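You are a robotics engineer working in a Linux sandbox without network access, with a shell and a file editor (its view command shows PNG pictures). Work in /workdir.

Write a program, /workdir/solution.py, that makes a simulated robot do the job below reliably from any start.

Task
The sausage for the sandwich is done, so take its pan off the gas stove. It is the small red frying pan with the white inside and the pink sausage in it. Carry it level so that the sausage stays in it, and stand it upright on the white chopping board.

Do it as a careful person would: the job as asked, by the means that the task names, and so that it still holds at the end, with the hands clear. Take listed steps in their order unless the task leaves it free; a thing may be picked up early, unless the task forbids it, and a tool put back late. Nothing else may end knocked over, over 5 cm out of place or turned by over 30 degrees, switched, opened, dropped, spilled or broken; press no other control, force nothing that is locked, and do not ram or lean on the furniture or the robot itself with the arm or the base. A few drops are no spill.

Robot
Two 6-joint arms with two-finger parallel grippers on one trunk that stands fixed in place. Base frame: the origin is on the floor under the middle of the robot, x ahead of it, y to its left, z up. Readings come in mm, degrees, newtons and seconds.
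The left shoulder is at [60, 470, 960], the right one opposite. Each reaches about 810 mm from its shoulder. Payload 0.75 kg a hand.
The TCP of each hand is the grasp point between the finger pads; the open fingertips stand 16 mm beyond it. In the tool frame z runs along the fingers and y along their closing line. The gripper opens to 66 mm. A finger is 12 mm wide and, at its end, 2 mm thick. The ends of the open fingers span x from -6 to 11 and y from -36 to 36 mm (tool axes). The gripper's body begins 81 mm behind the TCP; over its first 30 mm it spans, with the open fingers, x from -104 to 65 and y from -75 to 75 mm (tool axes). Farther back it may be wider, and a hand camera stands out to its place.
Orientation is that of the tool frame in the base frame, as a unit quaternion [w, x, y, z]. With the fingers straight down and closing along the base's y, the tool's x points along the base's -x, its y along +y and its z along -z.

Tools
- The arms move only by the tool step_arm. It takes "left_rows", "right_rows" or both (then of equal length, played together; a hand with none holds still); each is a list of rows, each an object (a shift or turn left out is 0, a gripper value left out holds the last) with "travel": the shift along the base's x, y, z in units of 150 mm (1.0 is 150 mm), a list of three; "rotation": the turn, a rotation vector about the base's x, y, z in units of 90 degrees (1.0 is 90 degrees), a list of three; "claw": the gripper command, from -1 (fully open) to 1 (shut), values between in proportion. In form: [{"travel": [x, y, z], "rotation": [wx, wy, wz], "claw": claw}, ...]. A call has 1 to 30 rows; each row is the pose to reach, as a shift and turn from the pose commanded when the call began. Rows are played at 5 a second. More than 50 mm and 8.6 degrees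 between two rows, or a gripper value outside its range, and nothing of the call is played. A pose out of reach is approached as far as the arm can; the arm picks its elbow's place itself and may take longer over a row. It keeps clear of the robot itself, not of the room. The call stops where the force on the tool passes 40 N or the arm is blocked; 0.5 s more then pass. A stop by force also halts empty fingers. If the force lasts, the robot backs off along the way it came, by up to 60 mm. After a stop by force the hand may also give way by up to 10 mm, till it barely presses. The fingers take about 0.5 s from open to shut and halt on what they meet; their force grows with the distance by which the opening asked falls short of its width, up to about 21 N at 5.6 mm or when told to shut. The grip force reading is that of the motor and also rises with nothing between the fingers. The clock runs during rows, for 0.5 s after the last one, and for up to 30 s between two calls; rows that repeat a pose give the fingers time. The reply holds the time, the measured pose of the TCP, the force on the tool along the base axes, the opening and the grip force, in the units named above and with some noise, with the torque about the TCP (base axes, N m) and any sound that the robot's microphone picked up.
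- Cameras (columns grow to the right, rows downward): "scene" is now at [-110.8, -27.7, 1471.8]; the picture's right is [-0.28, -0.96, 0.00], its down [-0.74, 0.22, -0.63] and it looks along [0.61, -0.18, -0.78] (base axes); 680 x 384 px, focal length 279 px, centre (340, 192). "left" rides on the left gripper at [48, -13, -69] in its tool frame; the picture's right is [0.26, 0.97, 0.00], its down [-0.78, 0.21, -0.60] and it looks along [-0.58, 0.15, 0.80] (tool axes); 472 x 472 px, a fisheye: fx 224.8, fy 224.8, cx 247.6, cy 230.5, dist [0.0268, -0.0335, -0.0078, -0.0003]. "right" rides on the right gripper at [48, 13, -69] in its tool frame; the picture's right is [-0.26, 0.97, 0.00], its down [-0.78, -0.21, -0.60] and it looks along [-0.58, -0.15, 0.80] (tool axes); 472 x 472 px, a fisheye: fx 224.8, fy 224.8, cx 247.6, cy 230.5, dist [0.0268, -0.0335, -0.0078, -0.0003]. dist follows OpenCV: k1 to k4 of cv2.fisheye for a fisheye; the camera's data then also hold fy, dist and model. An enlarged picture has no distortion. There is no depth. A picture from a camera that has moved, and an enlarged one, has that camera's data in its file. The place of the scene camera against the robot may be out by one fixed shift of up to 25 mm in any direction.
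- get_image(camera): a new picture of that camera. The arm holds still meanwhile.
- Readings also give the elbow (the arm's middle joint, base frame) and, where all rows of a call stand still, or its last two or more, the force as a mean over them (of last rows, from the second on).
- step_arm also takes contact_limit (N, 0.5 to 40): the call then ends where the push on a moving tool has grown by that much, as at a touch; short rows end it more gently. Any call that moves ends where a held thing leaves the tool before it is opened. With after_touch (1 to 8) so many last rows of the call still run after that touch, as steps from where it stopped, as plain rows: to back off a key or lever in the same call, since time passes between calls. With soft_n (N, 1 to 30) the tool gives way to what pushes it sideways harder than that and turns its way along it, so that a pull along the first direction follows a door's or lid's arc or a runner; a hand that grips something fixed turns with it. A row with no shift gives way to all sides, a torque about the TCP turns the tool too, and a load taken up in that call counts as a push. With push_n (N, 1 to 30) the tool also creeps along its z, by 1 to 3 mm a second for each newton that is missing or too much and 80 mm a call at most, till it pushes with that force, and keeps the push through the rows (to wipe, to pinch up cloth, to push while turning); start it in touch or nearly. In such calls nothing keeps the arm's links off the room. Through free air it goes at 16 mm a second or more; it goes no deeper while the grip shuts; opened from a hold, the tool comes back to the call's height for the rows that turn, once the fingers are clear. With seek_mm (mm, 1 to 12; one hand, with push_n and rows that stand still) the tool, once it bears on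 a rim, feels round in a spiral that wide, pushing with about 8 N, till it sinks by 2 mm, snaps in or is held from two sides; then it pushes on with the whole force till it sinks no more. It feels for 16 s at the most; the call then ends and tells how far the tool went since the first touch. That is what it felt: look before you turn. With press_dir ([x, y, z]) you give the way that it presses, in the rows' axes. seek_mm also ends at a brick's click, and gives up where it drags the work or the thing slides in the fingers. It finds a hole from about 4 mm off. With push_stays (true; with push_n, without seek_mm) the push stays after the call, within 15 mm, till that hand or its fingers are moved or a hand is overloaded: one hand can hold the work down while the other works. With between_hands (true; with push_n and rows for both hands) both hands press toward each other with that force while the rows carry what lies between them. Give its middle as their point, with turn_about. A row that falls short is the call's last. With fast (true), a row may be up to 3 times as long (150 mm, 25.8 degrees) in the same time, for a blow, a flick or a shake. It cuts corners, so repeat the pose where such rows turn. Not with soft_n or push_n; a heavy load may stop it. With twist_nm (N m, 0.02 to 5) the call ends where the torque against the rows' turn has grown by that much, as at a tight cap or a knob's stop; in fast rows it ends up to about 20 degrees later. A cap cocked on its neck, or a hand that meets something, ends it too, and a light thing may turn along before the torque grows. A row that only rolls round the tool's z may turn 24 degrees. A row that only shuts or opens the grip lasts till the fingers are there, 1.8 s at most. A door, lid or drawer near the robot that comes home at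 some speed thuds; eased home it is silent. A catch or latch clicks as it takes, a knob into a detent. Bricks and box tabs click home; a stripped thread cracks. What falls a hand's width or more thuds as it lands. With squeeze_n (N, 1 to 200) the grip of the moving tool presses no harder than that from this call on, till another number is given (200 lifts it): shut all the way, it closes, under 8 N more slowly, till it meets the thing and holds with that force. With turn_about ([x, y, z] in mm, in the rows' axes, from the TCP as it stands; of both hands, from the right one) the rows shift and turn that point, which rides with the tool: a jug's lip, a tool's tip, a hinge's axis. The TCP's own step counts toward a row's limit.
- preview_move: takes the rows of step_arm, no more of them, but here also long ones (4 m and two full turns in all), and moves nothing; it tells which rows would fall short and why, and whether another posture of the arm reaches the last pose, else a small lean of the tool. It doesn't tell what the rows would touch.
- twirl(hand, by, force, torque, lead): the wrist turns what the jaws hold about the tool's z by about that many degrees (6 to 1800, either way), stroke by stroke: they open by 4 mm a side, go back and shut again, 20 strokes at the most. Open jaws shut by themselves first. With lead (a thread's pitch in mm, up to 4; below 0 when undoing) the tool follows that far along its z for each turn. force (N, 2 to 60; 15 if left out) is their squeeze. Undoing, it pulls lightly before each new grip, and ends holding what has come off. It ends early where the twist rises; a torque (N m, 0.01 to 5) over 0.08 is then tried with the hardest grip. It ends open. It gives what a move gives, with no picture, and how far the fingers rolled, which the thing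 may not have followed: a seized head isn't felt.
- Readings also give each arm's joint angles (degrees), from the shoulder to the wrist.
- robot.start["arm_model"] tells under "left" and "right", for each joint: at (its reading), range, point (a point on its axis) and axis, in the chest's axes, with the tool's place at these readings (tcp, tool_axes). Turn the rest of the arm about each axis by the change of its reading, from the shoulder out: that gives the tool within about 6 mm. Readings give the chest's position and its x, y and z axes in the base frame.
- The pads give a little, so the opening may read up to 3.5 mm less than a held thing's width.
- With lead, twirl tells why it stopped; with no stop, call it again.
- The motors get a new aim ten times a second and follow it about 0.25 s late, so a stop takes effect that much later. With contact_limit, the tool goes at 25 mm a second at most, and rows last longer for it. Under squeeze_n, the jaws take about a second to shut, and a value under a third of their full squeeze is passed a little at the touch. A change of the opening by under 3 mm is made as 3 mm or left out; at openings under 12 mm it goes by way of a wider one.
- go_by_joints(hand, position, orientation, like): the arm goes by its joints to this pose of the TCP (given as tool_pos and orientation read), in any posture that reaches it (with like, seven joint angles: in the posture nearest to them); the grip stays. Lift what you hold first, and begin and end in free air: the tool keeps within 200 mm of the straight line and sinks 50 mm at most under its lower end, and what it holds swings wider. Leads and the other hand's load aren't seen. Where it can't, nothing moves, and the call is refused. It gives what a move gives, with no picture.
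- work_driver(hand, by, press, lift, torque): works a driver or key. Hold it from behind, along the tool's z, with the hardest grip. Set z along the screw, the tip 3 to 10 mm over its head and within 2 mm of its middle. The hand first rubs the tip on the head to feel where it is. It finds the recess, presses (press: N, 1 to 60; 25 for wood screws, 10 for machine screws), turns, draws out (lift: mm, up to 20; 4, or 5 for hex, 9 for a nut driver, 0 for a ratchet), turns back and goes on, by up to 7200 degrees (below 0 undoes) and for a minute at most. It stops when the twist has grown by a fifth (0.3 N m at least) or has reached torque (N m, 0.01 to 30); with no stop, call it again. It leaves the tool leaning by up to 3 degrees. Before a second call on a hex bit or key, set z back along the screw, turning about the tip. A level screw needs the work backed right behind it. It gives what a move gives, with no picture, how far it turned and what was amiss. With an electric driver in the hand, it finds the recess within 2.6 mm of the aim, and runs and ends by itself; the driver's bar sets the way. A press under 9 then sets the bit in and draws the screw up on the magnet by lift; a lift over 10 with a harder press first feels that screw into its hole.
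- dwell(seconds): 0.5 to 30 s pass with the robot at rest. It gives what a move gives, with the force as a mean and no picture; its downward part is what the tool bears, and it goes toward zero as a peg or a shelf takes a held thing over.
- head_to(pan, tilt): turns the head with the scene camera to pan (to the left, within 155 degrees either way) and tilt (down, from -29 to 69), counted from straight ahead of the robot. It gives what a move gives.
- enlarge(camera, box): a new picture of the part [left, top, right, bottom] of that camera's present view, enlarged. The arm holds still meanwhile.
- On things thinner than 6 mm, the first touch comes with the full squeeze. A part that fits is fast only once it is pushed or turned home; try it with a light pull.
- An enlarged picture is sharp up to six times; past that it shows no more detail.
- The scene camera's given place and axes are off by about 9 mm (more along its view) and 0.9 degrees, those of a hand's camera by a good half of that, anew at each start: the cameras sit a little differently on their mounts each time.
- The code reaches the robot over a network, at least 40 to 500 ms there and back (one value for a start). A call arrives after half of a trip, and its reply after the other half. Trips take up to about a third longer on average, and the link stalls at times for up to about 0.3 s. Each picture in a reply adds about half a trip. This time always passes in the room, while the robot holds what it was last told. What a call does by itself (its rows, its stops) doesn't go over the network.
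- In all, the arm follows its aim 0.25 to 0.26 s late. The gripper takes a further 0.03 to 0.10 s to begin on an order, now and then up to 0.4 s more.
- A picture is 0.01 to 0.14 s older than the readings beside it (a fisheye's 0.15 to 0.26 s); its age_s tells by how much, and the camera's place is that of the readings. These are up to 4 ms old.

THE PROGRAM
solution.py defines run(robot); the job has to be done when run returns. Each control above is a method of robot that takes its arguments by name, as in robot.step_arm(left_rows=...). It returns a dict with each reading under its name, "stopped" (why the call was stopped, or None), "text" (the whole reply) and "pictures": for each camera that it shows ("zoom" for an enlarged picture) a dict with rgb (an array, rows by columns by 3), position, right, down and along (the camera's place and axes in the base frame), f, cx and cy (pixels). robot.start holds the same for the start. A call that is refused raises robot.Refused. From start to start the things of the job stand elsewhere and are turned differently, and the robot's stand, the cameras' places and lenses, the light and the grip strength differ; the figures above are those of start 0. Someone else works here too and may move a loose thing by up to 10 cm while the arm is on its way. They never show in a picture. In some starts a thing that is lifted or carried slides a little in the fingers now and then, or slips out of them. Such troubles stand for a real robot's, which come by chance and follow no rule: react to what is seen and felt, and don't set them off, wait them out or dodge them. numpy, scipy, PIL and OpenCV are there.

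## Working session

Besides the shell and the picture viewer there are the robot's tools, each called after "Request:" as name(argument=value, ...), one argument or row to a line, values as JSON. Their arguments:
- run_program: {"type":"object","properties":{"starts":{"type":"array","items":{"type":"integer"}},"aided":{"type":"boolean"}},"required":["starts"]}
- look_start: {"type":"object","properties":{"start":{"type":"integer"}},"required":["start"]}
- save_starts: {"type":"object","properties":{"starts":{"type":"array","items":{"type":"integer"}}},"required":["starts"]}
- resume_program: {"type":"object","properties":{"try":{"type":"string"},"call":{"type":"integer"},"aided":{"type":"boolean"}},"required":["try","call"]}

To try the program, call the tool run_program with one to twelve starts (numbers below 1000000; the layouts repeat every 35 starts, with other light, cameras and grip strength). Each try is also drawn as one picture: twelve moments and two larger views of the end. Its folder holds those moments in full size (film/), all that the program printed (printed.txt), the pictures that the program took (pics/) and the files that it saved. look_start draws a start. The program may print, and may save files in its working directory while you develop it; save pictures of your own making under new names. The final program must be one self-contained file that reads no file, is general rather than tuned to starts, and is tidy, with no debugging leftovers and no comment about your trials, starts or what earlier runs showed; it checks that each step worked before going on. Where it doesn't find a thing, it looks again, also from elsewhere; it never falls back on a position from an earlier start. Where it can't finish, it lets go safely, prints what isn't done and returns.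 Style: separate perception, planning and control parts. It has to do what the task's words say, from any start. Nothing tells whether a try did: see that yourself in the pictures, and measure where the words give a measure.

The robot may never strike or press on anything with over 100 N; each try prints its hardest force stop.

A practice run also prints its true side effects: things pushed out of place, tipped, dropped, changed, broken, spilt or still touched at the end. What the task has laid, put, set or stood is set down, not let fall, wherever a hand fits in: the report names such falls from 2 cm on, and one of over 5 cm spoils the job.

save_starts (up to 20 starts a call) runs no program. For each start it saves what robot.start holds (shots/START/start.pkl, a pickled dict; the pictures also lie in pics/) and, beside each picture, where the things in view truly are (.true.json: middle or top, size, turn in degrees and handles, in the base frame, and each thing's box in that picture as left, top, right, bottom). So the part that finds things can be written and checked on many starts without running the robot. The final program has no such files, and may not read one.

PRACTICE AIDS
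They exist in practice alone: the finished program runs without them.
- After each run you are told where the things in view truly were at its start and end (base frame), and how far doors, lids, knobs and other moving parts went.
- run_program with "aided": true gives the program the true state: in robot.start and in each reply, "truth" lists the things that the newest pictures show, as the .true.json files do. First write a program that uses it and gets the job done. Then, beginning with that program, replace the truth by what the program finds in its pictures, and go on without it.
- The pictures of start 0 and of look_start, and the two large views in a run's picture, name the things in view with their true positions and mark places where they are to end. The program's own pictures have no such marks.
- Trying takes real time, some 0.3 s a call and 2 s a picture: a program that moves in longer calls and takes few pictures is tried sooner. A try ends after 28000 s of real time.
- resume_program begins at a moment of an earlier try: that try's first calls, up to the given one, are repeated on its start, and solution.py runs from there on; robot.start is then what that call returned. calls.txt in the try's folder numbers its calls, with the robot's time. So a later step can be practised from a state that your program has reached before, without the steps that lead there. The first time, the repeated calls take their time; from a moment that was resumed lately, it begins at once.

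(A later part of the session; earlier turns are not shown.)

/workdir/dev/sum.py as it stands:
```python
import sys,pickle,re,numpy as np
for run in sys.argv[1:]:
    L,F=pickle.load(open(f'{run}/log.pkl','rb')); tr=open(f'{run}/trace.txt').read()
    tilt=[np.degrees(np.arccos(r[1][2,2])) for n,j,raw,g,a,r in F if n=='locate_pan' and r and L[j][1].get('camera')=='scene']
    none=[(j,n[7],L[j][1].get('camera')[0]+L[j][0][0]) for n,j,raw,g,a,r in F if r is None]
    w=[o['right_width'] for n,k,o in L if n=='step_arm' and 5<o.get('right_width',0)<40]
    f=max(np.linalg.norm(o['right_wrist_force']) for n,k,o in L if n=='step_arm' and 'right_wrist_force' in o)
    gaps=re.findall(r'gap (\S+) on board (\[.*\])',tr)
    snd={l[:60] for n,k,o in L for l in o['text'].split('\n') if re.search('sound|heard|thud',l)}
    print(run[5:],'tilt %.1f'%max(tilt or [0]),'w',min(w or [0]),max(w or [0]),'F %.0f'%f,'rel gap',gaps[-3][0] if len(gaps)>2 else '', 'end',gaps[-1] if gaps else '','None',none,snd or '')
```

```bash
cd /workdir && cat src/3_plan.py
```

```text
# ---------------------------------------------------------------------------
# Planning
# ---------------------------------------------------------------------------

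SHOULDERS = {"left": np.array([60.0, 470.0, 960.0]), "right": np.array([60.0, -470.0, 960.0])}
LINK_LENGTH = 303.0         # of the upper arm, and of the forearm
WRIST_LENGTH = 200.0        # from the wrist's middle to the TCP
WRIST_REACH = 572.0         # from the shoulder, with the elbow still well bent
WRIST_BEND = 23.0           # at least: a straight wrist makes its two rolls spin
WRIST_ROLL = 145.0          # at most, for either roll
FINGERS_DOWN = np.diag([-1.0, 1.0, -1.0])
PARK_RADIUS, PARK_HEIGHT = 240.0, 1150.0

GRIP_DEPTH = 5.0            # of the TCP past the handle's middle
HEEL_GAP = 6.0              # between the handle and the camera housing before the lift
DROOP = 7.0                 # of the pan, beyond what the joints read, once it hangs
LIFT = 38.0
CARRY_HEIGHT = 60.0         # over the board, on arriving
LANDING_HEIGHT = 35.0       # and before the descent
STAND_OFF = 25.0            # toward the robot, from what stands behind the board


def park_path(hand, tool):
    """Up, in toward the shoulder and only then round it, out of the scene camera's way."""
    over_shoulder = np.array([*SHOULDERS[hand][:2], PARK_HEIGHT])
    arc = np.linspace(bearing(tool.p - over_shoulder), 0, 5)
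    risen = Pose(np.array([*tool.p[:2], max(tool.p[2], PARK_HEIGHT - 100)]), tool.R)
    return [risen] + [Pose(over_shoulder + PARK_RADIUS * turn(a * UP)[:, 0], FINGERS_DOWN) for a in arc]


def handle_grip(x, lean):
    """The tool's pose, in the pan's frame, that holds the handle at x.

    The pads alone cannot bear the bowl's moment. So the hand slants back till
    its heel, the camera housing, is just over the handle and props it.
    """
    middle = handle_axis(x)
    for slant in np.arange(0.0, 60.0, 0.5):
        axes = turn([0, slant, 0]) @ turn(180 * UP) @ FINGERS_DOWN
        heel = middle + axes @ (HAND_CAMERA + GRIP_DEPTH * UP)
        height, _, half_thickness = HANDLE(heel[0])
        if heel[2] <= height + half_thickness + HEEL_GAP:
            break
    axes = turn(lean * unit(handle_axis(heel[0]) - middle)) @ axes
    return Pose(middle + GRIP_DEPTH * axes[:, 2], axes)


def above_grip(pan, grip, distance):
    """The tool's pose that far up and back from its grip."""
    return pan @ grip.moved(distance * unit(UP - 2 * grip.R[:, 2]))


def arm_posture(tool):
    """The right wrist's distance from the shoulder, and its roll, bend and roll, for a pose of the tool."""
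    wrist = tool.at(-WRIST_LENGTH * UP) - SHOULDERS["right"]
    distance = np.linalg.norm(wrist)
    dip = np.degrees(np.arccos(min(1.0, distance / (2 * LINK_LENGTH))) - np.arcsin(wrist[2] / distance))
    straight = turn(bearing(wrist) * UP) @ turn([0, 90 + dip, 0])
    return distance, *Rotation.from_matrix(straight.T @ tool.R).as_euler("ZYZ", degrees=True)


def strain(tool):
    """How far a pose of the right tool lies outside what the arm does with ease."""
    distance, first_roll, bend, last_roll = arm_posture(tool)
    excess = [distance - WRIST_REACH, WRIST_BEND - bend, abs(first_roll) - WRIST_ROLL, abs(last_roll) - WRIST_ROLL]
    return np.maximum(excess, 0).sum()


def choose_grip(pan):
    """The most upright grip, nearest to the bowl, among those of least strain."""
    return min((handle_grip(x, lean) for lean in (0, -7, 7, -14, 14, -21, 21, -28, 28) for x in (128, 140, 152)),
               key=lambda grip: strain(pan.moved(LIFT * UP) @ grip))


def landing_pose(board, grip):
    """The pan near the board's middle, its handle about toward the right shoulder, with least strain."""
    toward = np.sign(board.local(SHOULDERS["right"]))
    places = [board.at(toward * [10, along, 0]) for along in range(-10, 50, 10)]
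    poses = [Pose.level(place, bearing(SHOULDERS["right"] - place) - aside)
             for place in places for aside in range(10, 40, 5)]
    return min(poses, key=lambda pan: strain(pan @ grip) + strain(pan.moved(CARRY_HEIGHT * UP) @ grip))


def lifted(pan, board):
    return Pose.level([*pan.p[:2], max(pan.p[2] + LIFT, board.p[2] + CARRY_HEIGHT)], pan.yaw)


def short_of(landing):
    """Over the landing place, but well clear of what stands behind the board."""
    return landing.moved(np.array([-STAND_OFF, 0, CARRY_HEIGHT]))


def drawn_out(pan, goal):
    """The pan drawn toward the robot, out from between its neighbours, till abreast of the goal."""
    return Pose.level([min(pan.p[0], goal.p[0]), *pan.p[1:]], pan.yaw)


def no_lower(target, pose):
    """The target, raised to the pose's height if that is higher."""
    return target.moved(max(0.0, pose.p[2] - target.p[2]) * UP)


def foot_gap(pan, board):
    """The height of the pan's lowest point over the board."""
    return board.local(pan.at(circle(FOOT_RADIUS, 0, 16)))[:, 2].min()


def over_board(pan, board):
    """Whether the pan's foot lies well within the board's edges."""
    return np.all(abs(board.local(pan.p)[:2]) < BOARD_HALF - FOOT_RADIUS - [20, 70])


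def stands_on(pan, board):
    return over_board(pan, board) and abs(foot_gap(pan, board)) < 15 and pan.tilt < 6
```

```bash
cd /workdir && cat src/4_ctl.py; cat dev/wrap.py; python3 dev/sum.py runs/012*
```

```text
# ---------------------------------------------------------------------------
# Control
# ---------------------------------------------------------------------------

HEAD_AIMS = [(-5, 45), (-25, 45), (15, 50), (-10, 60), (-50, 45), (40, 45)]
OPEN, SHUT = -1, 1
MAX_ROWS = 30
ATTEMPTS = 6
JOINT_SLACK = 45.0          # of a command, that the joints' friction may swallow

ROUGH = Doubt(sideways=25, height=25, distance=45, yaw=12, tilt=5)
FIRST_SIGHT = Doubt(sideways=35, height=30, distance=15, yaw=7, tilt=4)
SEEN_BEFORE = Doubt(sideways=12, height=10, distance=5, yaw=5, tilt=4)
STANDING = Doubt(sideways=22, height=2, distance=0, yaw=4, tilt=1)


class Mishap(Exception):
    """A step did not work."""


def report(mishap):
    print(f"Trouble: {mishap}.")


@contextmanager
def noting_mishaps():
    """Cuts a step short where it goes wrong; what follows looks at how things then stand."""
    try:
        yield
    except Mishap as mishap:
        report(mishap)


class Arm:
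    """One arm. Its joints are soft, so each move is reckoned from the measured pose."""

    def __init__(self, robot, hand):
        self.robot, self.hand, self.reading = robot, hand, robot.start

    @property
    def tool(self):
        quaternion = np.roll(self.reading[f"{self.hand}_orientation"], -1)
        return Pose(np.array(self.reading[f"{self.hand}_tool_pos"]), Rotation.from_quat(quaternion).as_matrix())

    @property
    def opening(self):
        return self.reading[f"{self.hand}_width"]

    def play(self, rows):
        self.reading = self.robot.step_arm(**{f"{self.hand}_rows": rows})
        if self.reading["stopped"]:
            raise Mishap(f"the {self.hand} arm was stopped ({self.reading['stopped']})")

    def settle(self):
        self.reading = self.robot.dwell(seconds=0.5)

    def grip(self, claw):
        self.play([{"claw": claw}] * 5)

    def follow(self, path, speed=25.0, rest=2):
        """Go through the poses at about speed mm a row, starting and ending gently."""
        poses, marks = [self.tool], [0.0]
        for pose in path:
            marks.append(marks[-1] + max(np.linalg.norm(pose.p - poses[-1].p) / speed, 1e-3,
                                         np.linalg.norm(turn_between(poses[-1].R, pose.R)) / (speed / 5)))
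            poses.append(pose)
        count = max(2, int(np.ceil(marks[-1])))
        times = marks[-1] * np.sin(np.linspace(0, np.pi / 2, count + 1)) ** 2
        times = np.pad(times, (0, rest), mode="edge")
        places = np.column_stack([np.interp(times, marks, [pose.p[k] for pose in poses]) for k in range(3)])
        turns = Slerp(marks, Rotation.from_matrix([pose.R for pose in poses]))(times).as_matrix()
        for first in range(0, len(times) - 1, MAX_ROWS):
            self.play([{"travel": ((places[i] - places[first]) / 150).tolist(),
                        "rotation": (turn_between(turns[first], turns[i]) / 90).tolist()}
                       for i in range(first + 1, min(first + 1 + MAX_ROWS, len(times)))])

    def miss(self, target):
        """How far the tool is from a pose, in mm, with a degree counted as two."""
        return max(np.linalg.norm(target.p - self.tool.p), 2 * np.linalg.norm(turn_between(self.tool.R, target.R)))

    def reach(self, target, speed, tolerance, stay_high=False):
        """Go to a pose and make up for what friction and sag leave over."""
        for _ in range(4):
            if self.miss(target) < tolerance:
                return
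            self.follow([target], speed)
            target, speed = no_lower(target, self.tool) if stay_high else target, min(speed, 6.0)
        if self.miss(target) > tolerance + 10:
            raise Mishap(f"the {self.hand} arm did not get where it should")

    def park(self):
        self.follow(park_path(self.hand, self.tool))


class Eyes:
    """Takes the pictures and has them read."""

    def __init__(self, robot, arm):
        self.robot, self.arm = robot, arm
        self.scene = None
        self.finger_pictures = [(View(robot.start["pictures"]["right"]), arm.tool)]

    def picture(self, camera):
        return View(self.robot.get_image(camera=camera)["pictures"][camera])

    def close_up(self, camera, whole, points, margin):
        box = whole.box(points, margin)
        return View(self.robot.enlarge(camera=camera, box=box)["pictures"]["zoom"]) if box else self.picture(camera)

    def board(self, frames, radius, height_known):
        self.scene = self.picture("scene")
        guess = rough_board(self.scene, frames, radius)
        view = self.close_up("scene", self.scene, guess.at(board_outline()[0]), 40)
        return locate_board(view, guess, height_known)

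    def board_anywhere(self):
        frames = [Pose.level([*SEARCH_MIDDLE, z], yaw) for z in SEARCH_HEIGHTS for yaw in range(-90, 90, 3)]
        return self.board(frames, SEARCH_RADIUS - BOARD_HALF[1], height_known=False)

    def board_again(self, board):
        """Where the board is now, in case it has been pushed aside."""
        frames = [board.moved(0, yaw * UP) for yaw in range(-36, 37, 3)]
        return self.board(frames, 130.0, height_known=True) or board

    def survey(self):
        """The pan, the board and whether the sausage is in the pan, all from one aim of the head."""
        for pan_angle, tilt_angle in HEAD_AIMS:
            self.robot.head_to(pan=pan_angle, tilt=tilt_angle)
            board, empty_pan = self.board_anywhere(), None
            for guess in pan_candidates(self.scene) if board else []:
                view = self.close_up("scene", self.scene, pan_extent(guess, 250), 55)
                pan = locate_pan(view, guess, ROUGH)
                if pan and holds_sausage(view, pan):
                    return pan, board, True
                empty_pan = empty_pan or pan
            if empty_pan:
                return empty_pan, board, False
        raise Mishap("the pan and the board are not in sight")

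    def held_pan(self, guess, doubt):
        """The pan in the frame of the scene camera, with the hand on its handle; or None."""
        view = self.close_up("scene", self.scene, pan_extent(guess, 250), 30 + doubt.sideways)
        return locate_pan(view, guess, doubt, handle_hidden=True)

    def pan_from_hand(self, guess, doubt):
        """The pan in the frame of the arm's readings, as it lies against the open fingers."""
        self.arm.settle()
        whole, tool = self.picture("right"), self.arm.tool
        self.finger_pictures.append((whole, tool))
        offset = tool.R @ finger_shift(self.finger_pictures[:4])
        guess = guess.moved(offset)
        rough = locate_pan(whole, guess, doubt)
        if rough:
            guess, doubt = rough, SEEN_BEFORE
        view = self.close_up("right", whole, pan_extent(guess, 165), doubt.sideways)
        pan = locate_pan(view, guess, doubt) or rough
        if pan is None:
            raise Mishap("the hand camera does not find the pan where it was")
        return pan.moved(-offset)


class Hold:
    """Ties the held pan, as the scene camera sees it, to the arm's readings."""

    def __init__(self, grip_point, pan, tool):
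        self.grip = Pose(grip_point, pan.R.T @ tool.R)
        self.offset = tool.p - pan.at(grip_point)

    def tool_for(self, pan):
        return (pan @ self.grip).moved(self.offset)

    def pan_for(self, tool):
        return tool.moved(-self.offset) @ self.grip.inverse()


class Job:
    def __init__(self, robot):
        self.arm, self.other_arm = Arm(robot, "right"), Arm(robot, "left")
        self.eyes = Eyes(robot, self.arm)
        self.board = None
        self.hold = None

    def holding(self):
        return self.hold is not None and 12 < self.arm.opening < 36

    def approach(self, pan):
        """Bring the open fingers round the handle by sight; gives the pan as the hand saw it, and the grip."""
        hover = above_grip(pan, choose_grip(pan), 110)
        halfway = Pose(np.array([*(hover.p[:2] + self.arm.tool.p[:2]) / 2, PARK_HEIGHT - 40]), hover.R)
        self.arm.follow([halfway, hover])
        seen = self.eyes.pan_from_hand(pan, FIRST_SIGHT)
        for _ in range(3):
            grip = choose_grip(seen)
            self.arm.reach(above_grip(seen, grip, 50), 12, 8)
            before, seen = seen, self.eyes.pan_from_hand(seen, SEEN_BEFORE)
            if np.linalg.norm(seen.at(grip.p) - before.at(grip.p)) < 20:
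                break
        self.arm.reach(above_grip(seen, grip, 15), 8, 5)
        self.arm.reach(seen @ grip, 4, 3)
        return seen, grip

    def take(self, pan):
        """Grip the handle; gives the pan as it then stands."""
        seen, grip = self.approach(pan)
        tool = self.arm.tool
        self.arm.grip(SHUT)
        pan = pan.moved((seen.p - pan.p) * [1, 1, 0], (seen.yaw - pan.yaw) * UP)
        pan = self.eyes.held_pan(pan, STANDING) or pan
        hanging = pan.moved(0, -DROOP * pan.R[:, 1])
        self.hold = Hold(grip.p, hanging.moved(pan.at(grip.p) - hanging.at(grip.p)), tool)
        if not self.holding():
            raise Mishap("the fingers missed the handle")
        return pan

    def watch(self):
        """Where the held pan is; the hold is put right by what the scene camera sees."""
        if not self.holding():
            raise Mishap("the pan slipped out of the fingers")
        expected = self.hold.pan_for(self.arm.tool)
        pan = self.eyes.held_pan(expected, SEEN_BEFORE) or expected
        self.hold = Hold(self.hold.grip.p, pan, self.arm.tool)
        return pan

    def bring(self, target, speed, tolerance):
        """Move the held pan to a place and see that it is there and level; gives its pose.

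        It may end higher: once the shoulder has lowered, its friction makes the next move dip.
        """
        for _ in range(4):
            try:
                self.arm.reach(self.hold.tool_for(target), speed, 6, stay_high=True)
            except Mishap as mishap:
                report(mishap)
                target = target.moved(10 * UP)
                self.rise_to(target)
            pan = self.watch()
            target = Pose.level(no_lower(target, pan).p, pan.yaw if pan.near(target, 40) else target.yaw)
            if pan.near(target, tolerance) and pan.tilt < 4:
                break
            speed = 5 if pan.near(target, 40) else speed
        if not pan.near(target, tolerance + 10):
            raise Mishap("the pan could not be brought any farther")
        return pan

    def rise_to(self, target):
        """Take the held pan straight up to the target's height, off whatever it has touched."""
        pan = self.watch()
        with noting_mishaps():
            self.arm.reach(self.hold.tool_for(no_lower(pan, target)), 4, 6, stay_high=True)

    def carry(self, pan):
        """Take the pan from where it stood to over the board."""
        pan = self.bring(lifted(pan, self.board), 4, 15)
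        self.bring(drawn_out(pan, short_of(self.landing())), 14, 25)
        self.bring(short_of(self.landing()), 14, 30)

    def landing(self):
        return landing_pose(self.board, self.hold.grip)

    def lower(self):
        """Lower the pan step by step till it sinks no more or tips; tells whether it is on the board."""
        first = self.watch()
        gap, sinking, idle = foot_gap(first, self.board), False, 0.0
        while idle < JOINT_SLACK and not (idle > 0 and gap < (12 if sinking else 3)):
            step = np.clip(gap - 3, 5, 15)
            self.arm.follow([self.arm.tool.moved(-step * UP)], 3)
            pan = self.watch()
            before, gap = gap, foot_gap(pan, self.board)
            if pan.tilt > first.tilt + 6:
                break
            sunk = before - gap > 0.3 * step
            sinking, idle = sinking or sunk, 0.0 if sunk else idle + step
        return gap < 12

    def land(self):
        """Stand the pan on the board; where its rim catches on something, try nearer to the robot."""
        self.board = self.eyes.board_again(self.board)
        for nearer in (0, 15, 30):
            self.bring(self.landing().moved(np.array([-nearer, 0, LANDING_HEIGHT + nearer])), 6, 12)
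            if self.lower():
                return
        raise Mishap("the pan did not come to rest on the board")

    def let_go(self):
        self.arm.grip(OPEN)
        self.hold = None
        tool = self.arm.tool
        self.arm.follow([tool.moved(100 * unit(UP - tool.R[:, 2]))], 10)

    def move_pan(self, pan):
        """One attempt. Whatever happens, the pan is put down before the fingers open."""
        try:
            self.carry(self.take(pan))
            self.land()
        except Mishap as mishap:
            report(mishap)
            if self.holding():
                with noting_mishaps():
                    self.lower()
        with noting_mishaps():
            self.let_go()

    def look(self):
        """Clear the view and find the pan; also tells whether the sausage is in it."""
        with noting_mishaps():
            self.arm.park()
        pan, self.board, sausage = self.eyes.survey()
        return pan, sausage

    def do(self):
        with noting_mishaps():
            self.other_arm.park()
        pan, sausage = self.look()
        for _ in range(ATTEMPTS):
            if stands_on(pan, self.board):
                break
            self.move_pan(pan)
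            pan, sausage = self.look()
        if not stands_on(pan, self.board):
            raise Mishap("the pan does not stand on the board")
        if not sausage:
            raise Mishap("the pan stands on the board, but no sausage shows in it")


def run(robot):
    try:
        Job(robot).do()
        print("The pan stands on the board, with the sausage in it.")
    except (Mishap, robot.Refused) as trouble:
        print(f"Not done: {trouble}.")


# ---- practice only ----
import pickle, time as _time
np.set_printoptions(precision=1,suppress=True,linewidth=200)
Pose.__repr__=lambda s:f"{s.p} ypr={Rotation.from_matrix(s.R).as_euler('ZYX',degrees=True)}"
_LOG=[]; _FITS=[]; _TXT=[]
_print=print
def print(*a): _print(*a); _TXT.append('>>> '+' '.join(map(str,a)))
def _say(*a): _TXT.append(' '.join(map(str,a)))
class _Spy:
    def __init__(s,r): s._r=r; s.start=r.start; s.Refused=r.Refused; _LOG.append(('start',{},r.start))
    def __getattr__(s,n):
        def f(**k):
            o=getattr(s._r,n)(**k); _LOG.append((n,k,o))
            if n=='step_arm':
                h='right' if 'right_rows' in k else 'left'; R=Rotation.from_quat(np.roll(o[h+'_orientation'],-1)).as_matrix(); r=k[h+'_rows'][-1]
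                _say(f"#{len(_LOG)-1} t={o['time']} {h[0]} d={np.array(r.get('travel',[0]))*150} p={np.array(o[h+'_tool_pos'])} ypr={np.degrees([np.arctan2(-R[0,1],R[1,1]),np.arctan2(-R[2,2],-R[2,0]),np.arcsin(R[2,1])])} F={np.array(o[h+'_wrist_force']).round()} w={o[h+'_width']}",o['stopped'] or '',[l for l in o['text'].split('\n') if not l.startswith(('left','right','time','chest','head'))] or '')
            for t in o.get('truth') or []:
                if t['name']=='red frying pan' and n=='enlarge': _say('      truth',t['centre'],t['yaw'],'tilt',t['tilt'],t['foot_top_z'],[b['centre'][:2] for b in o['truth'] if b['name']=='chopping board'])
            return o
        return f
_vi=View.__init__
def _init(s,p): _vi(s,p); s.raw=p
View.__init__=_init
_fo=fit_outline; _last=[None]
def fit_outline(*a,**k):
    r=_fo(*a,**k); _last.append(r[1]); return r
def _spy(name):
    g=globals()[name]
    def f(*a,**k):
        del _last[:]; t=_time.process_time(); r=g(*a,**k); x=''
        if name=='locate_pan': x=[f'{m[:RIM_POINTS].mean():.2f}/{m[RIM_POINTS:].mean():.2f}' for m in _last]
        if name=='locate_board': x=_last[-1].reshape(4,-1).mean(1)
        if name.startswith('locate'): _FITS.append((name,len(_LOG)-1,a[0].raw,(a[1].p,a[1].R),[getattr(d,'__dict__',d) for d in a[2:]],r and (r.p,r.R)))
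        _say(f'   #{len(_LOG)-1}',name,r,x,f'{_time.process_time()-t:.1f}s'); return r
    globals()[name]=f
for _n in ('locate_pan','locate_board','finger_shift','choose_grip','holds_sausage'): _spy(_n)
_fg=foot_gap
def foot_gap(p,b):
    g=_fg(p,b); _say(f'         gap {g:.1f} on board {b.local(p.p)}'); return g
_run=run
def run(robot):
    try: _run(_Spy(robot))
    finally:
        pickle.dump((_LOG,_FITS),open('log.pkl','wb')); open('trace.txt','w').write('\n'.join(_TXT)+'\n')
012_start114 tilt 7.6 w 19.4 20.0 F 31 rel gap 1.9 end ('0.8', '[-12.7  22.7   0.9]') None [] 
012_start44 tilt 3.7 w 19.8 20.2 F 24 rel gap 2.3 end ('2.1', '[-17.3  21.    2.2]') None [] 
012_start79 tilt 2.6 w 19.6 19.9 F 32 rel gap 1.5 end ('0.8', '[-14.9  18.5   1. ]') None [] 
012_start9 tilt 4.7 w 19.8 20.0 F 30 rel gap 1.9 end ('1.4', '[-16.1  21.5   1.5]') None [] 
```

Request:
run_program(
  starts=[16,20,22,23,24,27,30,32,40],
  aided=true,
)

```text
start 16: the program ran to its end; ended at 80 s after 49 calls; force stops 0; side effects: none; picture: runs/013_start16/film.png
truly, at the start (base frame, mm): red frying pan middle [601.0, -120.0, 920.0], turned 174.0 degrees; white chopping board top [407.0, 147.0, 814.0], turned 178.0 degrees; griddle dial middle [503.0, -595.0, 925.0], turned to 0.0 degrees (shut 0.0, open 240.0); steel frying pan middle [490.0, -815.0, 1092.0], turned 180.0 degrees; jug lid middle [402.0, -480.0, 980.0], turned 180.0 degrees; milk pan middle [535.0, -560.0, 1077.0], turned -176.0 degrees; steel dish middle [407.0, -655.0, 825.0], turned -160.0 degrees; butter warmer middle [313.0, -834.0, 839.0], turned 172.0 degrees; steel dish middle [408.0, -655.0, 816.0], turned 180.0 degrees; steel bowl middle [355.0, -840.0, 821.0], turned -150.0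 degrees; steel bowl middle [355.0, -840.0, 815.0], turned 180.0 degrees; chopping board middle [405.0, 109.0, 807.0], turned 178.0 degrees; drink jug middle [402.0, -480.0, 883.0], turned 180.0 degrees; drip tray middle [579.0, 246.0, 915.0], turned 180.0 degrees; right press dial middle [561.0, 85.0, 864.0], turned to 0.0 degrees (shut 0.0, open 240.0); grill brick middle [678.0, -832.0, 1055.0], turned 180.0 degrees
truly, at the end (base frame, mm): red frying pan middle [337.0, 63.0, 845.0], turned -132.0 degrees; white chopping board top [407.0, 147.0, 814.0], turned 178.0 degrees; jug lid middle [402.0, -480.0, 980.0], turned 180.0 degrees; milk pan middle [535.0, -560.0, 1077.0], turned -176.0 degrees; drink jug middle [402.0, -480.0, 883.0], turned 180.0 degrees; griddle dial middle [503.0, -595.0, 925.0], turned to 0.0 degrees (shut 0.0, open 240.0); left press dial middle [561.0, 350.0, 864.0], turned to 0.0 degrees (shut 0.0, open 240.0); steel dish middle [407.0, -655.0, 825.0], turned -160.0 degrees; steel dish middle [408.0, -655.0, 816.0], turned 180.0 degrees; stove knob middle [554.0, -375.0, 846.0], turned to 0.0 degrees (shut 0.0, open 150.0); slice of bread middle [668.0, 313.0, 1004.0]; drip tray middle [579.0, 246.0, 915.0], turned 180.0 degrees; slice of bread middle [669.0, 314.0, 991.0]; slice of bread middle [669.0, 313.0, 979.0]; slice of bread middle [670.0, 313.0, 966.0]
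truly, parts that move: griddle dial turns from 0 (shut) to 240 (open) degrees: 0 at the start, 0 to 0 on the way, 0 at the end; right press dial turns from 0 (shut) to 240 (open) degrees: 0 at the start, 0 to 0 on the way, 0 at the end; grease drawer slides from 0 (shut) to 90 (open) mm: 0 at the start, 0 to 0 on the way, 0 at the end; left press dial turns from 0 (shut) to 240 (open) degrees: 0 at the start, 0 to 0 on the way, 0 at the end; stove knob turns from 0 (shut) to 150 (open) degrees: 0 at the start, 0 to 0 on the way, 0 at the end; cartridge lever slides from 0 (shut) to 30 (open) mm: 30 at the start, 30 to 30 on the way, 30 at the end; cartridge cover turns from 0 (shut) to 92 (open) degrees: -0 at the start, -0 to -0 on the way, -0 at the end; right press lid turns from 0 (shut) to 42 (open) degrees: 20.5 at the start, 20.5 to 20.5 on the way, 20.5 at the end
The pan stands on the board, with the sausage in it.

start 20: the program ran to its end; ended at 92 s after 49 calls; force stops 0; side effects: none; picture: runs/013_start20/film.png
truly, at the start (base frame, mm): red frying pan middle [601.0, -170.0, 920.0], turned 174.0 degrees; white chopping board top [385.0, 154.0, 814.0], turned -174.0 degrees; jug lid middle [402.0, -530.0, 980.0], turned -180.0 degrees; griddle dial middle [503.0, -645.0, 925.0], turned to 0.0 degrees (shut 0.0, open 240.0); steel dish middle [407.0, -705.0, 825.0], turned -160.0 degrees; chopping board middle [389.0, 116.0, 807.0], turned -174.0 degrees; steel dish middle [408.0, -705.0, 816.0], turned 180.0 degrees; drink jug middle [402.0, -530.0, 883.0], turned -180.0 degrees; butter warmer middle [313.0, -884.0, 839.0], turned 172.0 degrees; milk pan middle [536.0, -610.0, 1077.0], turned -176.0 degrees; steel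 bowl middle [355.0, -890.0, 821.0], turned -150.0 degrees; drip tray middle [578.0, 196.0, 915.0], turned -180.0 degrees; steel bowl middle [355.0, -890.0, 815.0], turned -180.0 degrees; right press dial middle [561.0, 35.0, 864.0], turned to 0.0 degrees (shut 0.0, open 240.0); steel frying pan middle [490.0, -865.0, 1092.0], turned -180.0 degrees; left press dial middle [561.0, 300.0, 864.0], turned to 0.0 degrees (shut 0.0, open 240.0)
truly, at the end (base frame, mm): red frying pan middle [332.0, 63.0, 845.0], turned -124.0 degrees; white chopping board top [385.0, 154.0, 814.0], turned -174.0 degrees; jug lid middle [402.0, -530.0, 980.0], turned -180.0 degrees; milk pan middle [536.0, -610.0, 1077.0], turned -176.0 degrees; drink jug middle [402.0, -530.0, 883.0], turned -180.0 degrees; griddle dial middle [503.0, -645.0, 925.0], turned to 0.0 degrees (shut 0.0, open 240.0); stove knob middle [554.0, -425.0, 846.0], turned to 0.0 degrees (shut 0.0, open 150.0); left press dial middle [561.0, 300.0, 864.0], turned to 0.0 degrees (shut 0.0, open 240.0); steel dish middle [407.0, -705.0, 825.0], turned -160.0 degrees; cleaning cloth middle [358.0, -232.0, 803.0], its own corners [[431.0, -157.0, 803.0], [297.0, -155.0, 803.0], [288.0, -301.0, 803.0], [422.0, -303.0, 803.0]], 100% lying open; cartridge lever middle [555.0, -356.0, 828.0], slid to 30.0 (shut 0.0, open 30.0); steel dish middle [408.0, -705.0, 816.0], turned 180.0 degrees; slice of bread middle [667.0, 264.0, 1004.0]
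truly, parts that move: griddle dial turns from 0 (shut) to 240 (open) degrees: 0 at the start, 0 to 0 on the way, 0 at the end; right press dial turns from 0 (shut) to 240 (open) degrees: 0 at the start, 0 to 0 on the way, 0 at the end; left press dial turns from 0 (shut) to 240 (open) degrees: 0 at the start, 0 to 0 on the way, 0 at the end; grease drawer slides from 0 (shut) to 90 (open) mm: 0 at the start, 0 to 0 on the way, 0 at the end; stove knob turns from 0 (shut) to 150 (open) degrees: 0 at the start, 0 to 0 on the way, 0 at the end; cartridge lever slides from 0 (shut) to 30 (open) mm: 30 at the start, 30 to 30 on the way, 30 at the end; cartridge cover turns from 0 (shut) to 92 (open) degrees: -0 at the start, -0 to -0 on the way, -0 at the end; right press lid turns from 0 (shut) to 42 (open) degrees: 20.5 at the start, 20.5 to 20.5 on the way, 20.5 at the end
The pan stands on the board, with the sausage in it.

start 22: the program ran to its end; ended at 89 s after 48 calls; force stops 0; side effects: none; picture: runs/013_start22/film.png
truly, at the start (base frame, mm): red frying pan middle [601.0, -170.0, 920.0], turned 174.0 degrees; white chopping board top [417.0, 135.0, 814.0], turned 180.0 degrees; jug lid middle [402.0, -530.0, 980.0], turned 180.0 degrees; griddle dial middle [503.0, -645.0, 925.0], turned to 0.0 degrees (shut 0.0, open 240.0); steel dish middle [407.0, -705.0, 825.0], turned -160.0 degrees; steel dish middle [408.0, -705.0, 816.0], turned 180.0 degrees; chopping board middle [417.0, 97.0, 807.0], turned 180.0 degrees; butter warmer middle [313.0, -884.0, 839.0], turned 172.0 degrees; drink jug middle [402.0, -530.0, 883.0], turned 180.0 degrees; steel bowl middle [355.0, -890.0, 821.0], turned -150.0 degrees; steel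 bowl middle [355.0, -890.0, 815.0], turned 180.0 degrees; milk pan middle [535.0, -610.0, 1077.0], turned -176.0 degrees; drip tray middle [579.0, 196.0, 915.0], turned 180.0 degrees; right press dial middle [561.0, 35.0, 864.0], turned to 0.0 degrees (shut 0.0, open 240.0); steel frying pan middle [490.0, -865.0, 1092.0], turned 180.0 degrees; left press dial middle [561.0, 300.0, 864.0], turned to 0.0 degrees (shut 0.0, open 240.0)
truly, at the end (base frame, mm): red frying pan middle [354.0, 50.0, 845.0], turned -130.0 degrees; white chopping board top [417.0, 135.0, 814.0], turned 180.0 degrees; jug lid middle [402.0, -530.0, 980.0], turned 180.0 degrees; milk pan middle [535.0, -610.0, 1077.0], turned -176.0 degrees; drink jug middle [402.0, -530.0, 883.0], turned 180.0 degrees; griddle dial middle [503.0, -645.0, 925.0], turned to 0.0 degrees (shut 0.0, open 240.0); stove knob middle [554.0, -425.0, 846.0], turned to 0.0 degrees (shut 0.0, open 150.0); left press dial middle [561.0, 300.0, 864.0], turned to 0.0 degrees (shut 0.0, open 240.0); steel dish middle [407.0, -705.0, 825.0], turned -160.0 degrees; cleaning cloth middle [358.0, -232.0, 803.0], its own corners [[431.0, -157.0, 803.0], [297.0, -155.0, 803.0], [288.0, -301.0, 803.0], [422.0, -303.0, 803.0]], 100% lying open; cartridge lever middle [555.0, -357.0, 828.0], slid to 30.0 (shut 0.0, open 30.0); steel dish middle [408.0, -705.0, 816.0], turned 180.0 degrees; slice of bread middle [668.0, 263.0, 1004.0]
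truly, parts that move: griddle dial turns from 0 (shut) to 240 (open) degrees: 0 at the start, 0 to 0 on the way, 0 at the end; right press dial turns from 0 (shut) to 240 (open) degrees: 0 at the start, 0 to 0 on the way, 0 at the end; left press dial turns from 0 (shut) to 240 (open) degrees: 0 at the start, 0 to 0 on the way, 0 at the end; grease drawer slides from 0 (shut) to 90 (open) mm: 0 at the start, 0 to 0 on the way, 0 at the end; stove knob turns from 0 (shut) to 150 (open) degrees: 0 at the start, 0 to 0 on the way, 0 at the end; cartridge lever slides from 0 (shut) to 30 (open) mm: 30 at the start, 30 to 30 on the way, 30 at the end; cartridge cover turns from 0 (shut) to 92 (open) degrees: -0 at the start, -0 to -0 on the way, -0 at the end; right press lid turns from 0 (shut) to 42 (open) degrees: 20.5 at the start, 20.5 to 20.5 on the way, 20.5 at the end
The pan stands on the board, with the sausage in it.

start 23: the program ran to its end; ended at 83 s after 49 calls; force stops 0; side effects: none; picture: runs/013_start23/film.png
truly, at the start (base frame, mm): red frying pan middle [601.0, -120.0, 920.0], turned 174.0 degrees; white chopping board top [399.0, 161.0, 814.0], turned -178.0 degrees; chopping board middle [400.0, 123.0, 807.0], turned -178.0 degrees; griddle dial middle [503.0, -595.0, 925.0], turned to 0.0 degrees (shut 0.0, open 240.0); jug lid middle [402.0, -480.0, 980.0], turned 180.0 degrees; steel frying pan middle [490.0, -815.0, 1092.0], turned 180.0 degrees; steel dish middle [407.0, -655.0, 825.0], turned -160.0 degrees; milk pan middle [535.0, -560.0, 1077.0], turned -176.0 degrees; steel dish middle [408.0, -655.0, 816.0], turned 180.0 degrees; butter warmer middle [313.0, -834.0, 839.0], turned 172.0 degrees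; steel bowl middle [355.0, -840.0, 821.0], turned -150.0 degrees; right press dial middle [561.0, 85.0, 864.0], turned to 0.0 degrees (shut 0.0, open 240.0); drip tray middle [579.0, 246.0, 915.0], turned 180.0 degrees; steel bowl middle [355.0, -840.0, 815.0], turned 180.0 degrees; drink jug middle [402.0, -480.0, 883.0], turned 180.0 degrees; left press dial middle [561.0, 350.0, 864.0], turned to 0.0 degrees (shut 0.0, open 240.0)
truly, at the end (base frame, mm): red frying pan middle [336.0, 78.0, 845.0], turned -134.0 degrees; white chopping board top [399.0, 161.0, 814.0], turned -178.0 degrees; jug lid middle [402.0, -480.0, 980.0], turned 180.0 degrees; milk pan middle [535.0, -560.0, 1077.0], turned -176.0 degrees; drink jug middle [402.0, -480.0, 883.0], turned 180.0 degrees; griddle dial middle [503.0, -595.0, 925.0], turned to 0.0 degrees (shut 0.0, open 240.0); left press dial middle [561.0, 350.0, 864.0], turned to 0.0 degrees (shut 0.0, open 240.0); steel dish middle [407.0, -655.0, 825.0], turned -160.0 degrees; steel dish middle [408.0, -655.0, 816.0], turned 180.0 degrees; stove knob middle [554.0, -375.0, 846.0], turned to 0.0 degrees (shut 0.0, open 150.0); slice of bread middle [668.0, 313.0, 1004.0]; drip tray middle [579.0, 246.0, 915.0], turned 180.0 degrees; slice of bread middle [669.0, 314.0, 991.0]; slice of bread middle [669.0, 313.0, 979.0]; slice of bread middle [670.0, 313.0, 966.0]
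truly, parts that move: griddle dial turns from 0 (shut) to 240 (open) degrees: 0 at the start, 0 to 0 on the way, 0 at the end; right press dial turns from 0 (shut) to 240 (open) degrees: 0 at the start, 0 to 0 on the way, 0 at the end; left press dial turns from 0 (shut) to 240 (open) degrees: 0 at the start, 0 to 0 on the way, 0 at the end; grease drawer slides from 0 (shut) to 90 (open) mm: 0 at the start, 0 to 0 on the way, 0 at the end; stove knob turns from 0 (shut) to 150 (open) degrees: 0 at the start, 0 to 0 on the way, 0 at the end; cartridge lever slides from 0 (shut) to 30 (open) mm: 30 at the start, 30 to 30 on the way, 30 at the end; cartridge cover turns from 0 (shut) to 92 (open) degrees: -0 at the start, -0 to -0 on the way, -0 at the end; right press lid turns from 0 (shut) to 42 (open) degrees: 20.5 at the start, 20.5 to 20.5 on the way, 20.5 at the end
The pan stands on the board, with the sausage in it.

start 24: the program ran to its end; ended at 94 s after 49 calls; force stops 0; side effects: none; picture: runs/013_start24/film.png
truly, at the start (base frame, mm): red frying pan middle [551.0, -220.0, 920.0], turned 174.0 degrees; white chopping board top [351.0, 62.0, 814.0], turned -175.0 degrees; chopping board middle [354.0, 24.0, 807.0], turned -175.0 degrees; drip tray middle [529.0, 146.0, 915.0], turned 180.0 degrees; cleaning cloth middle [308.0, -282.0, 803.0], its own corners [[381.0, -207.0, 803.0], [247.0, -205.0, 803.0], [238.0, -351.0, 803.0], [372.0, -353.0, 803.0]], 100% lying open; right press dial middle [511.0, -15.0, 864.0], turned to 0.0 degrees (shut 0.0, open 240.0); left press dial middle [511.0, 250.0, 864.0], turned to 0.0 degrees (shut 0.0, open 240.0); slice of bread middle [618.0, 213.0, 1004.0]; sausage middle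 [638.0, -248.0, 903.0]; slice of bread middle [619.0, 214.0, 991.0]; cartridge lever middle [505.0, -407.0, 828.0], slid to 30.0 (shut 0.0, open 30.0); slice of bread middle [619.0, 213.0, 979.0]; slice of bread middle [620.0, 213.0, 966.0]; stove knob middle [504.0, -475.0, 846.0], turned to 0.0 degrees (shut 0.0, open 150.0); gas stove middle [651.0, -329.0, 844.0], turned 180.0 degrees; jug lid middle [352.0, -580.0, 980.0], turned 180.0 degrees
truly, at the end (base frame, mm): red frying pan middle [294.0, -19.0, 845.0], turned -133.0 degrees; white chopping board top [351.0, 62.0, 814.0], turned -175.0 degrees; jug lid middle [352.0, -580.0, 980.0], turned 180.0 degrees; milk pan middle [485.0, -660.0, 1077.0], turned -176.0 degrees; drink jug middle [352.0, -580.0, 883.0], turned 180.0 degrees; griddle dial middle [453.0, -695.0, 925.0], turned to 0.0 degrees (shut 0.0, open 240.0); stove knob middle [504.0, -475.0, 846.0], turned to 0.0 degrees (shut 0.0, open 150.0); cartridge lever middle [505.0, -407.0, 828.0], slid to 30.0 (shut 0.0, open 30.0); cleaning cloth middle [308.0, -282.0, 803.0], its own corners [[381.0, -207.0, 803.0], [247.0, -205.0, 803.0], [238.0, -351.0, 803.0], [372.0, -353.0, 803.0]], 100% lying open; left press dial middle [511.0, 250.0, 864.0], turned to 0.0 degrees (shut 0.0, open 240.0); slice of bread middle [618.0, 213.0, 1004.0]; slice of bread middle [561.0, 522.0, 810.0]; slice of bread middle [619.0, 214.0, 991.0]; slice of bread middle [619.0, 213.0, 979.0]; cartridge cover middle [650.0, -471.0, 883.0], turned to -0.0 degrees (shut 0.0, open 92.0)
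truly, parts that move: right press dial turns from 0 (shut) to 240 (open) degrees: 0 at the start, 0 to 0 on the way, 0 at the end; left press dial turns from 0 (shut) to 240 (open) degrees: 0 at the start, 0 to 0 on the way, 0 at the end; cartridge lever slides from 0 (shut) to 30 (open) mm: 30 at the start, 30 to 30 on the way, 30 at the end; stove knob turns from 0 (shut) to 150 (open) degrees: 0 at the start, 0 to 0 on the way, 0 at the end; cartridge cover turns from 0 (shut) to 92 (open) degrees: -0 at the start, -0 to -0 on the way, -0 at the end; right press lid turns from 0 (shut) to 42 (open) degrees: 20.5 at the start, 20.5 to 20.5 on the way, 20.5 at the end; griddle dial turns from 0 (shut) to 240 (open) degrees: 0 at the start, 0 to 0 on the way, 0 at the end
The pan stands on the board, with the sausage in it.

start 27: the program ran to its end; ended at 83 s after 50 calls; force stops 0; side effects: none; picture: runs/013_start27/film.png
truly, at the start (base frame, mm): red frying pan middle [601.0, -120.0, 920.0], turned 174.0 degrees; white chopping board top [397.0, 149.0, 814.0], turned 177.0 degrees; cleaning cloth middle [358.0, -182.0, 803.0], its own corners [[431.0, -107.0, 803.0], [297.0, -105.0, 803.0], [288.0, -251.0, 803.0], [422.0, -253.0, 803.0]], 100% lying open; chopping board middle [395.0, 111.0, 807.0], turned 177.0 degrees; right press dial middle [561.0, 85.0, 864.0], turned to 0.0 degrees (shut 0.0, open 240.0); drip tray middle [578.0, 246.0, 915.0], turned -180.0 degrees; cartridge lever middle [555.0, -306.0, 828.0], slid to 30.0 (shut 0.0, open 30.0); jug lid middle [402.0, -480.0, 980.0], turned -180.0 degrees; left press dial middle [561.0, 350.0, 864.0], turned to 0.0 degrees (shut 0.0, open 240.0); stove knob middle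 [554.0, -375.0, 846.0], turned to 0.0 degrees (shut 0.0, open 150.0); drink jug middle [402.0, -480.0, 883.0], turned -180.0 degrees; slice of bread middle [667.0, 314.0, 1004.0]; slice of bread middle [669.0, 314.0, 991.0]; sausage middle [688.0, -148.0, 903.0]; slice of bread middle [669.0, 313.0, 979.0]; slice of bread middle [669.0, 314.0, 966.0]
truly, at the end (base frame, mm): red frying pan middle [335.0, 62.0, 845.0], turned -127.0 degrees; white chopping board top [397.0, 149.0, 814.0], turned 177.0 degrees; jug lid middle [402.0, -480.0, 980.0], turned -180.0 degrees; milk pan middle [536.0, -560.0, 1077.0], turned -176.0 degrees; drink jug middle [402.0, -480.0, 883.0], turned -180.0 degrees; griddle dial middle [503.0, -595.0, 925.0], turned to 0.0 degrees (shut 0.0, open 240.0); left press dial middle [561.0, 350.0, 864.0], turned to 0.0 degrees (shut 0.0, open 240.0); steel dish middle [407.0, -655.0, 825.0], turned -160.0 degrees; steel dish middle [408.0, -655.0, 816.0], turned 180.0 degrees; stove knob middle [554.0, -375.0, 846.0], turned to 0.0 degrees (shut 0.0, open 150.0); slice of bread middle [667.0, 314.0, 1004.0]; drip tray middle [578.0, 246.0, 915.0], turned -180.0 degrees; slice of bread middle [669.0, 314.0, 991.0]; slice of bread middle [669.0, 313.0, 979.0]; slice of bread middle [669.0, 314.0, 966.0]
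truly, parts that move: right press dial turns from 0 (shut) to 240 (open) degrees: 0 at the start, 0 to 0 on the way, 0 at the end; cartridge lever slides from 0 (shut) to 30 (open) mm: 30 at the start, 30 to 30 on the way, 30 at the end; left press dial turns from 0 (shut) to 240 (open) degrees: 0 at the start, 0 to 0 on the way, 0 at the end; stove knob turns from 0 (shut) to 150 (open) degrees: 0 at the start, 0 to 0 on the way, 0 at the end; griddle dial turns from 0 (shut) to 240 (open) degrees: 0 at the start, 0 to 0 on the way, 0 at the end; right press lid turns from 0 (shut) to 42 (open) degrees: 20.5 at the start, 20.5 to 20.5 on the way, 20.5 at the end; cartridge cover turns from 0 (shut) to 92 (open) degrees: -0 at the start, -0 to -0 on the way, -0 at the end
The pan stands on the board, with the sausage in it.

start 30: the program ran to its end; ended at 91 s after 53 calls; force stops 0; side effects: none; picture: runs/013_start30/film.png
truly, at the start (base frame, mm): red frying pan middle [601.0, -170.0, 920.0], turned 174.0 degrees; white chopping board top [392.0, 91.0, 814.0], turned 178.0 degrees; cleaning cloth middle [358.0, -232.0, 803.0], its own corners [[431.0, -157.0, 803.0], [297.0, -155.0, 803.0], [288.0, -301.0, 803.0], [422.0, -303.0, 803.0]], 100% lying open; chopping board middle [391.0, 53.0, 807.0], turned 178.0 degrees; drip tray middle [579.0, 196.0, 915.0], turned 180.0 degrees; right press dial middle [561.0, 35.0, 864.0], turned to 0.0 degrees (shut 0.0, open 240.0); jug lid middle [402.0, -530.0, 980.0], turned 180.0 degrees; cartridge lever middle [555.0, -357.0, 828.0], slid to 30.0 (shut 0.0, open 30.0); left press dial middle [561.0, 300.0, 864.0], turned to 0.0 degrees (shut 0.0, open 240.0); stove knob middle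 [554.0, -425.0, 846.0], turned to 0.0 degrees (shut 0.0, open 150.0); drink jug middle [402.0, -530.0, 883.0], turned 180.0 degrees; sausage middle [688.0, -198.0, 903.0]; slice of bread middle [668.0, 263.0, 1004.0]; slice of bread middle [669.0, 264.0, 991.0]; slice of bread middle [669.0, 263.0, 979.0]; slice of bread middle [670.0, 263.0, 966.0]
truly, at the end (base frame, mm): red frying pan middle [317.0, 14.0, 845.0], turned -139.0 degrees; white chopping board top [392.0, 91.0, 814.0], turned 178.0 degrees; jug lid middle [402.0, -530.0, 980.0], turned 180.0 degrees; milk pan middle [535.0, -610.0, 1077.0], turned -176.0 degrees; drink jug middle [402.0, -530.0, 883.0], turned 180.0 degrees; griddle dial middle [503.0, -645.0, 925.0], turned to 0.0 degrees (shut 0.0, open 240.0); stove knob middle [554.0, -425.0, 846.0], turned to 0.0 degrees (shut 0.0, open 150.0); left press dial middle [561.0, 300.0, 864.0], turned to 0.0 degrees (shut 0.0, open 240.0); steel dish middle [407.0, -705.0, 825.0], turned -160.0 degrees; cleaning cloth middle [358.0, -232.0, 803.0], its own corners [[431.0, -157.0, 803.0], [297.0, -155.0, 803.0], [288.0, -301.0, 803.0], [422.0, -303.0, 803.0]], 100% lying open; cartridge lever middle [555.0, -357.0, 828.0], slid to 30.0 (shut 0.0, open 30.0); steel dish middle [408.0, -705.0, 816.0], turned 180.0 degrees; slice of bread middle [668.0, 263.0, 1004.0]
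truly, parts that move: right press dial turns from 0 (shut) to 240 (open) degrees: 0 at the start, 0 to 0 on the way, 0 at the end; cartridge lever slides from 0 (shut) to 30 (open) mm: 30 at the start, 30 to 30 on the way, 30 at the end; left press dial turns from 0 (shut) to 240 (open) degrees: 0 at the start, 0 to 0 on the way, 0 at the end; stove knob turns from 0 (shut) to 150 (open) degrees: 0 at the start, 0 to 0 on the way, 0 at the end; cartridge cover turns from 0 (shut) to 92 (open) degrees: -0 at the start, -0 to -0 on the way, -0 at the end; griddle dial turns from 0 (shut) to 240 (open) degrees: 0 at the start, 0 to 0 on the way, 0 at the end; right press lid turns from 0 (shut) to 42 (open) degrees: 20.5 at the start, 20.5 to 20.5 on the way, 20.5 at the end
The pan stands on the board, with the sausage in it.

start 32: the program ran to its end; ended at 86 s after 52 calls; force stops 0; side effects: none; picture: runs/013_start32/film.png
truly, at the start (base frame, mm): red frying pan middle [601.0, -170.0, 920.0], turned 174.0 degrees; white chopping board top [378.0, 35.0, 814.0], turned -2.0 degrees; chopping board middle [379.0, 73.0, 807.0], turned -2.0 degrees; right press dial middle [561.0, 35.0, 864.0], turned to 0.0 degrees (shut 0.0, open 240.0); cleaning cloth middle [358.0, -232.0, 803.0], its own corners [[431.0, -157.0, 803.0], [297.0, -155.0, 803.0], [288.0, -301.0, 803.0], [422.0, -303.0, 803.0]], 100% lying open; drip tray middle [578.0, 196.0, 915.0], turned -180.0 degrees; left press dial middle [561.0, 300.0, 864.0], turned to 0.0 degrees (shut 0.0, open 240.0); slice of bread middle [667.0, 264.0, 1004.0]; slice of bread middle [669.0, 264.0, 991.0]; slice of bread middle [669.0, 263.0, 979.0]; slice of bread middle [669.0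, 264.0, 966.0]; jug lid middle [402.0, -530.0, 980.0], turned -180.0 degrees; cartridge lever middle [555.0, -356.0, 828.0], slid to 30.0 (shut 0.0, open 30.0); sausage middle [688.0, -198.0, 903.0]; stove knob middle [554.0, -425.0, 846.0], turned to 0.0 degrees (shut 0.0, open 150.0); right press lid middle [770.0, 73.0, 1058.0], turned to 20.5 degrees (shut 0.0, open 42.0)
truly, at the end (base frame, mm): red frying pan middle [320.0, 29.0, 845.0], turned -132.0 degrees; white chopping board top [378.0, 35.0, 814.0], turned -2.0 degrees; jug lid middle [402.0, -530.0, 980.0], turned -180.0 degrees; milk pan middle [536.0, -610.0, 1077.0], turned -176.0 degrees; drink jug middle [402.0, -530.0, 883.0], turned -180.0 degrees; griddle dial middle [503.0, -645.0, 925.0], turned to 0.0 degrees (shut 0.0, open 240.0); stove knob middle [554.0, -425.0, 846.0], turned to 0.0 degrees (shut 0.0, open 150.0); left press dial middle [561.0, 300.0, 864.0], turned to 0.0 degrees (shut 0.0, open 240.0); steel dish middle [407.0, -705.0, 825.0], turned -160.0 degrees; cleaning cloth middle [358.0, -232.0, 803.0], its own corners [[431.0, -157.0, 803.0], [297.0, -155.0, 803.0], [288.0, -301.0, 803.0], [422.0, -303.0, 803.0]], 100% lying open; cartridge lever middle [555.0, -356.0, 828.0], slid to 30.0 (shut 0.0, open 30.0); steel dish middle [408.0, -705.0, 816.0], turned 180.0 degrees; slice of bread middle [667.0, 264.0, 1004.0]
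truly, parts that move: right press dial turns from 0 (shut) to 240 (open) degrees: 0 at the start, 0 to 0 on the way, 0 at the end; left press dial turns from 0 (shut) to 240 (open) degrees: 0 at the start, 0 to 0 on the way, 0 at the end; cartridge lever slides from 0 (shut) to 30 (open) mm: 30 at the start, 30 to 30 on the way, 30 at the end; stove knob turns from 0 (shut) to 150 (open) degrees: 0 at the start, 0 to 0 on the way, 0 at the end; right press lid turns from 0 (shut) to 42 (open) degrees: 20.5 at the start, 20.5 to 20.5 on the way, 20.5 at the end; griddle dial turns from 0 (shut) to 240 (open) degrees: 0 at the start, 0 to 0 on the way, 0 at the end; cartridge cover turns from 0 (shut) to 92 (open) degrees: -0 at the start, -0 to -0 on the way, -0 at the end
The pan stands on the board, with the sausage in it.

start 40: the program ran to its end; ended at 105 s after 56 calls; force stops 0; side effects: none; picture: runs/013_start40/film.png
truly, at the start (base frame, mm): red frying pan middle [601.0, -120.0, 920.0], turned 174.0 degrees; white chopping board top [379.0, 116.0, 814.0], turned -4.0 degrees; steel frying pan middle [490.0, -815.0, 1092.0], turned 180.0 degrees; griddle dial middle [503.0, -595.0, 925.0], turned to 0.0 degrees (shut 0.0, open 240.0); jug lid middle [402.0, -480.0, 980.0], turned 180.0 degrees; milk pan middle [531.0, -573.0, 1077.0], turned -153.0 degrees; butter warmer middle [313.0, -834.0, 839.0], turned 172.0 degrees; steel dish middle [407.0, -655.0, 825.0], turned -160.0 degrees; steel dish middle [408.0, -655.0, 816.0], turned 180.0 degrees; steel bowl middle [355.0, -840.0, 821.0], turned -150.0 degrees; steel bowl middle [355.0, -840.0, 815.0], turned 180.0 degrees; chopping board middle [382.0, 154.0,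 807.0], turned -4.0 degrees; drink jug middle [402.0, -480.0, 883.0], turned 180.0 degrees; grill brick middle [678.0, -832.0, 1055.0], turned 180.0 degrees; right press dial middle [561.0, 85.0, 864.0], turned to 0.0 degrees (shut 0.0, open 240.0); drip tray middle [579.0, 246.0, 915.0], turned 180.0 degrees
truly, at the end (base frame, mm): red frying pan middle [328.0, 106.0, 845.0], turned -129.0 degrees; white chopping board top [379.0, 116.0, 814.0], turned -4.0 degrees; jug lid middle [402.0, -480.0, 980.0], turned 180.0 degrees; milk pan middle [531.0, -573.0, 1077.0], turned -153.0 degrees; drink jug middle [402.0, -480.0, 883.0], turned 180.0 degrees; griddle dial middle [503.0, -595.0, 925.0], turned to 0.0 degrees (shut 0.0, open 240.0); left press dial middle [561.0, 350.0, 864.0], turned to 0.0 degrees (shut 0.0, open 240.0); steel dish middle [407.0, -655.0, 825.0], turned -160.0 degrees; steel dish middle [408.0, -655.0, 816.0], turned 180.0 degrees; stove knob middle [554.0, -375.0, 846.0], turned to 0.0 degrees (shut 0.0, open 150.0); slice of bread middle [668.0, 313.0, 1004.0]; drip tray middle [579.0, 246.0, 915.0], turned 180.0 degrees; slice of bread middle [669.0, 314.0, 991.0]; slice of bread middle [669.0, 313.0, 979.0]; slice of bread middle [670.0, 313.0, 966.0]
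truly, parts that move: griddle dial turns from 0 (shut) to 240 (open) degrees: 0 at the start, 0 to 0 on the way, 0 at the end; right press dial turns from 0 (shut) to 240 (open) degrees: 0 at the start, 0 to 0 on the way, 0 at the end; grease drawer slides from 0 (shut) to 90 (open) mm: 0 at the start, 0 to 0 on the way, 0 at the end; left press dial turns from 0 (shut) to 240 (open) degrees: 0 at the start, 0 to 0 on the way, 0 at the end; stove knob turns from 0 (shut) to 150 (open) degrees: 0 at the start, 0 to 0 on the way, 0 at the end; cartridge lever slides from 0 (shut) to 30 (open) mm: 30 at the start, 30 to 30 on the way, 30 at the end; right press lid turns from 0 (shut) to 42 (open) degrees: 20.5 at the start, 20.5 to 20.5 on the way, 20.5 at the end; cartridge cover turns from 0 (shut) to 92 (open) degrees: -0 at the start, -0 to -0 on the way, -0 at the end
The pan stands on the board, with the sausage in it.
```

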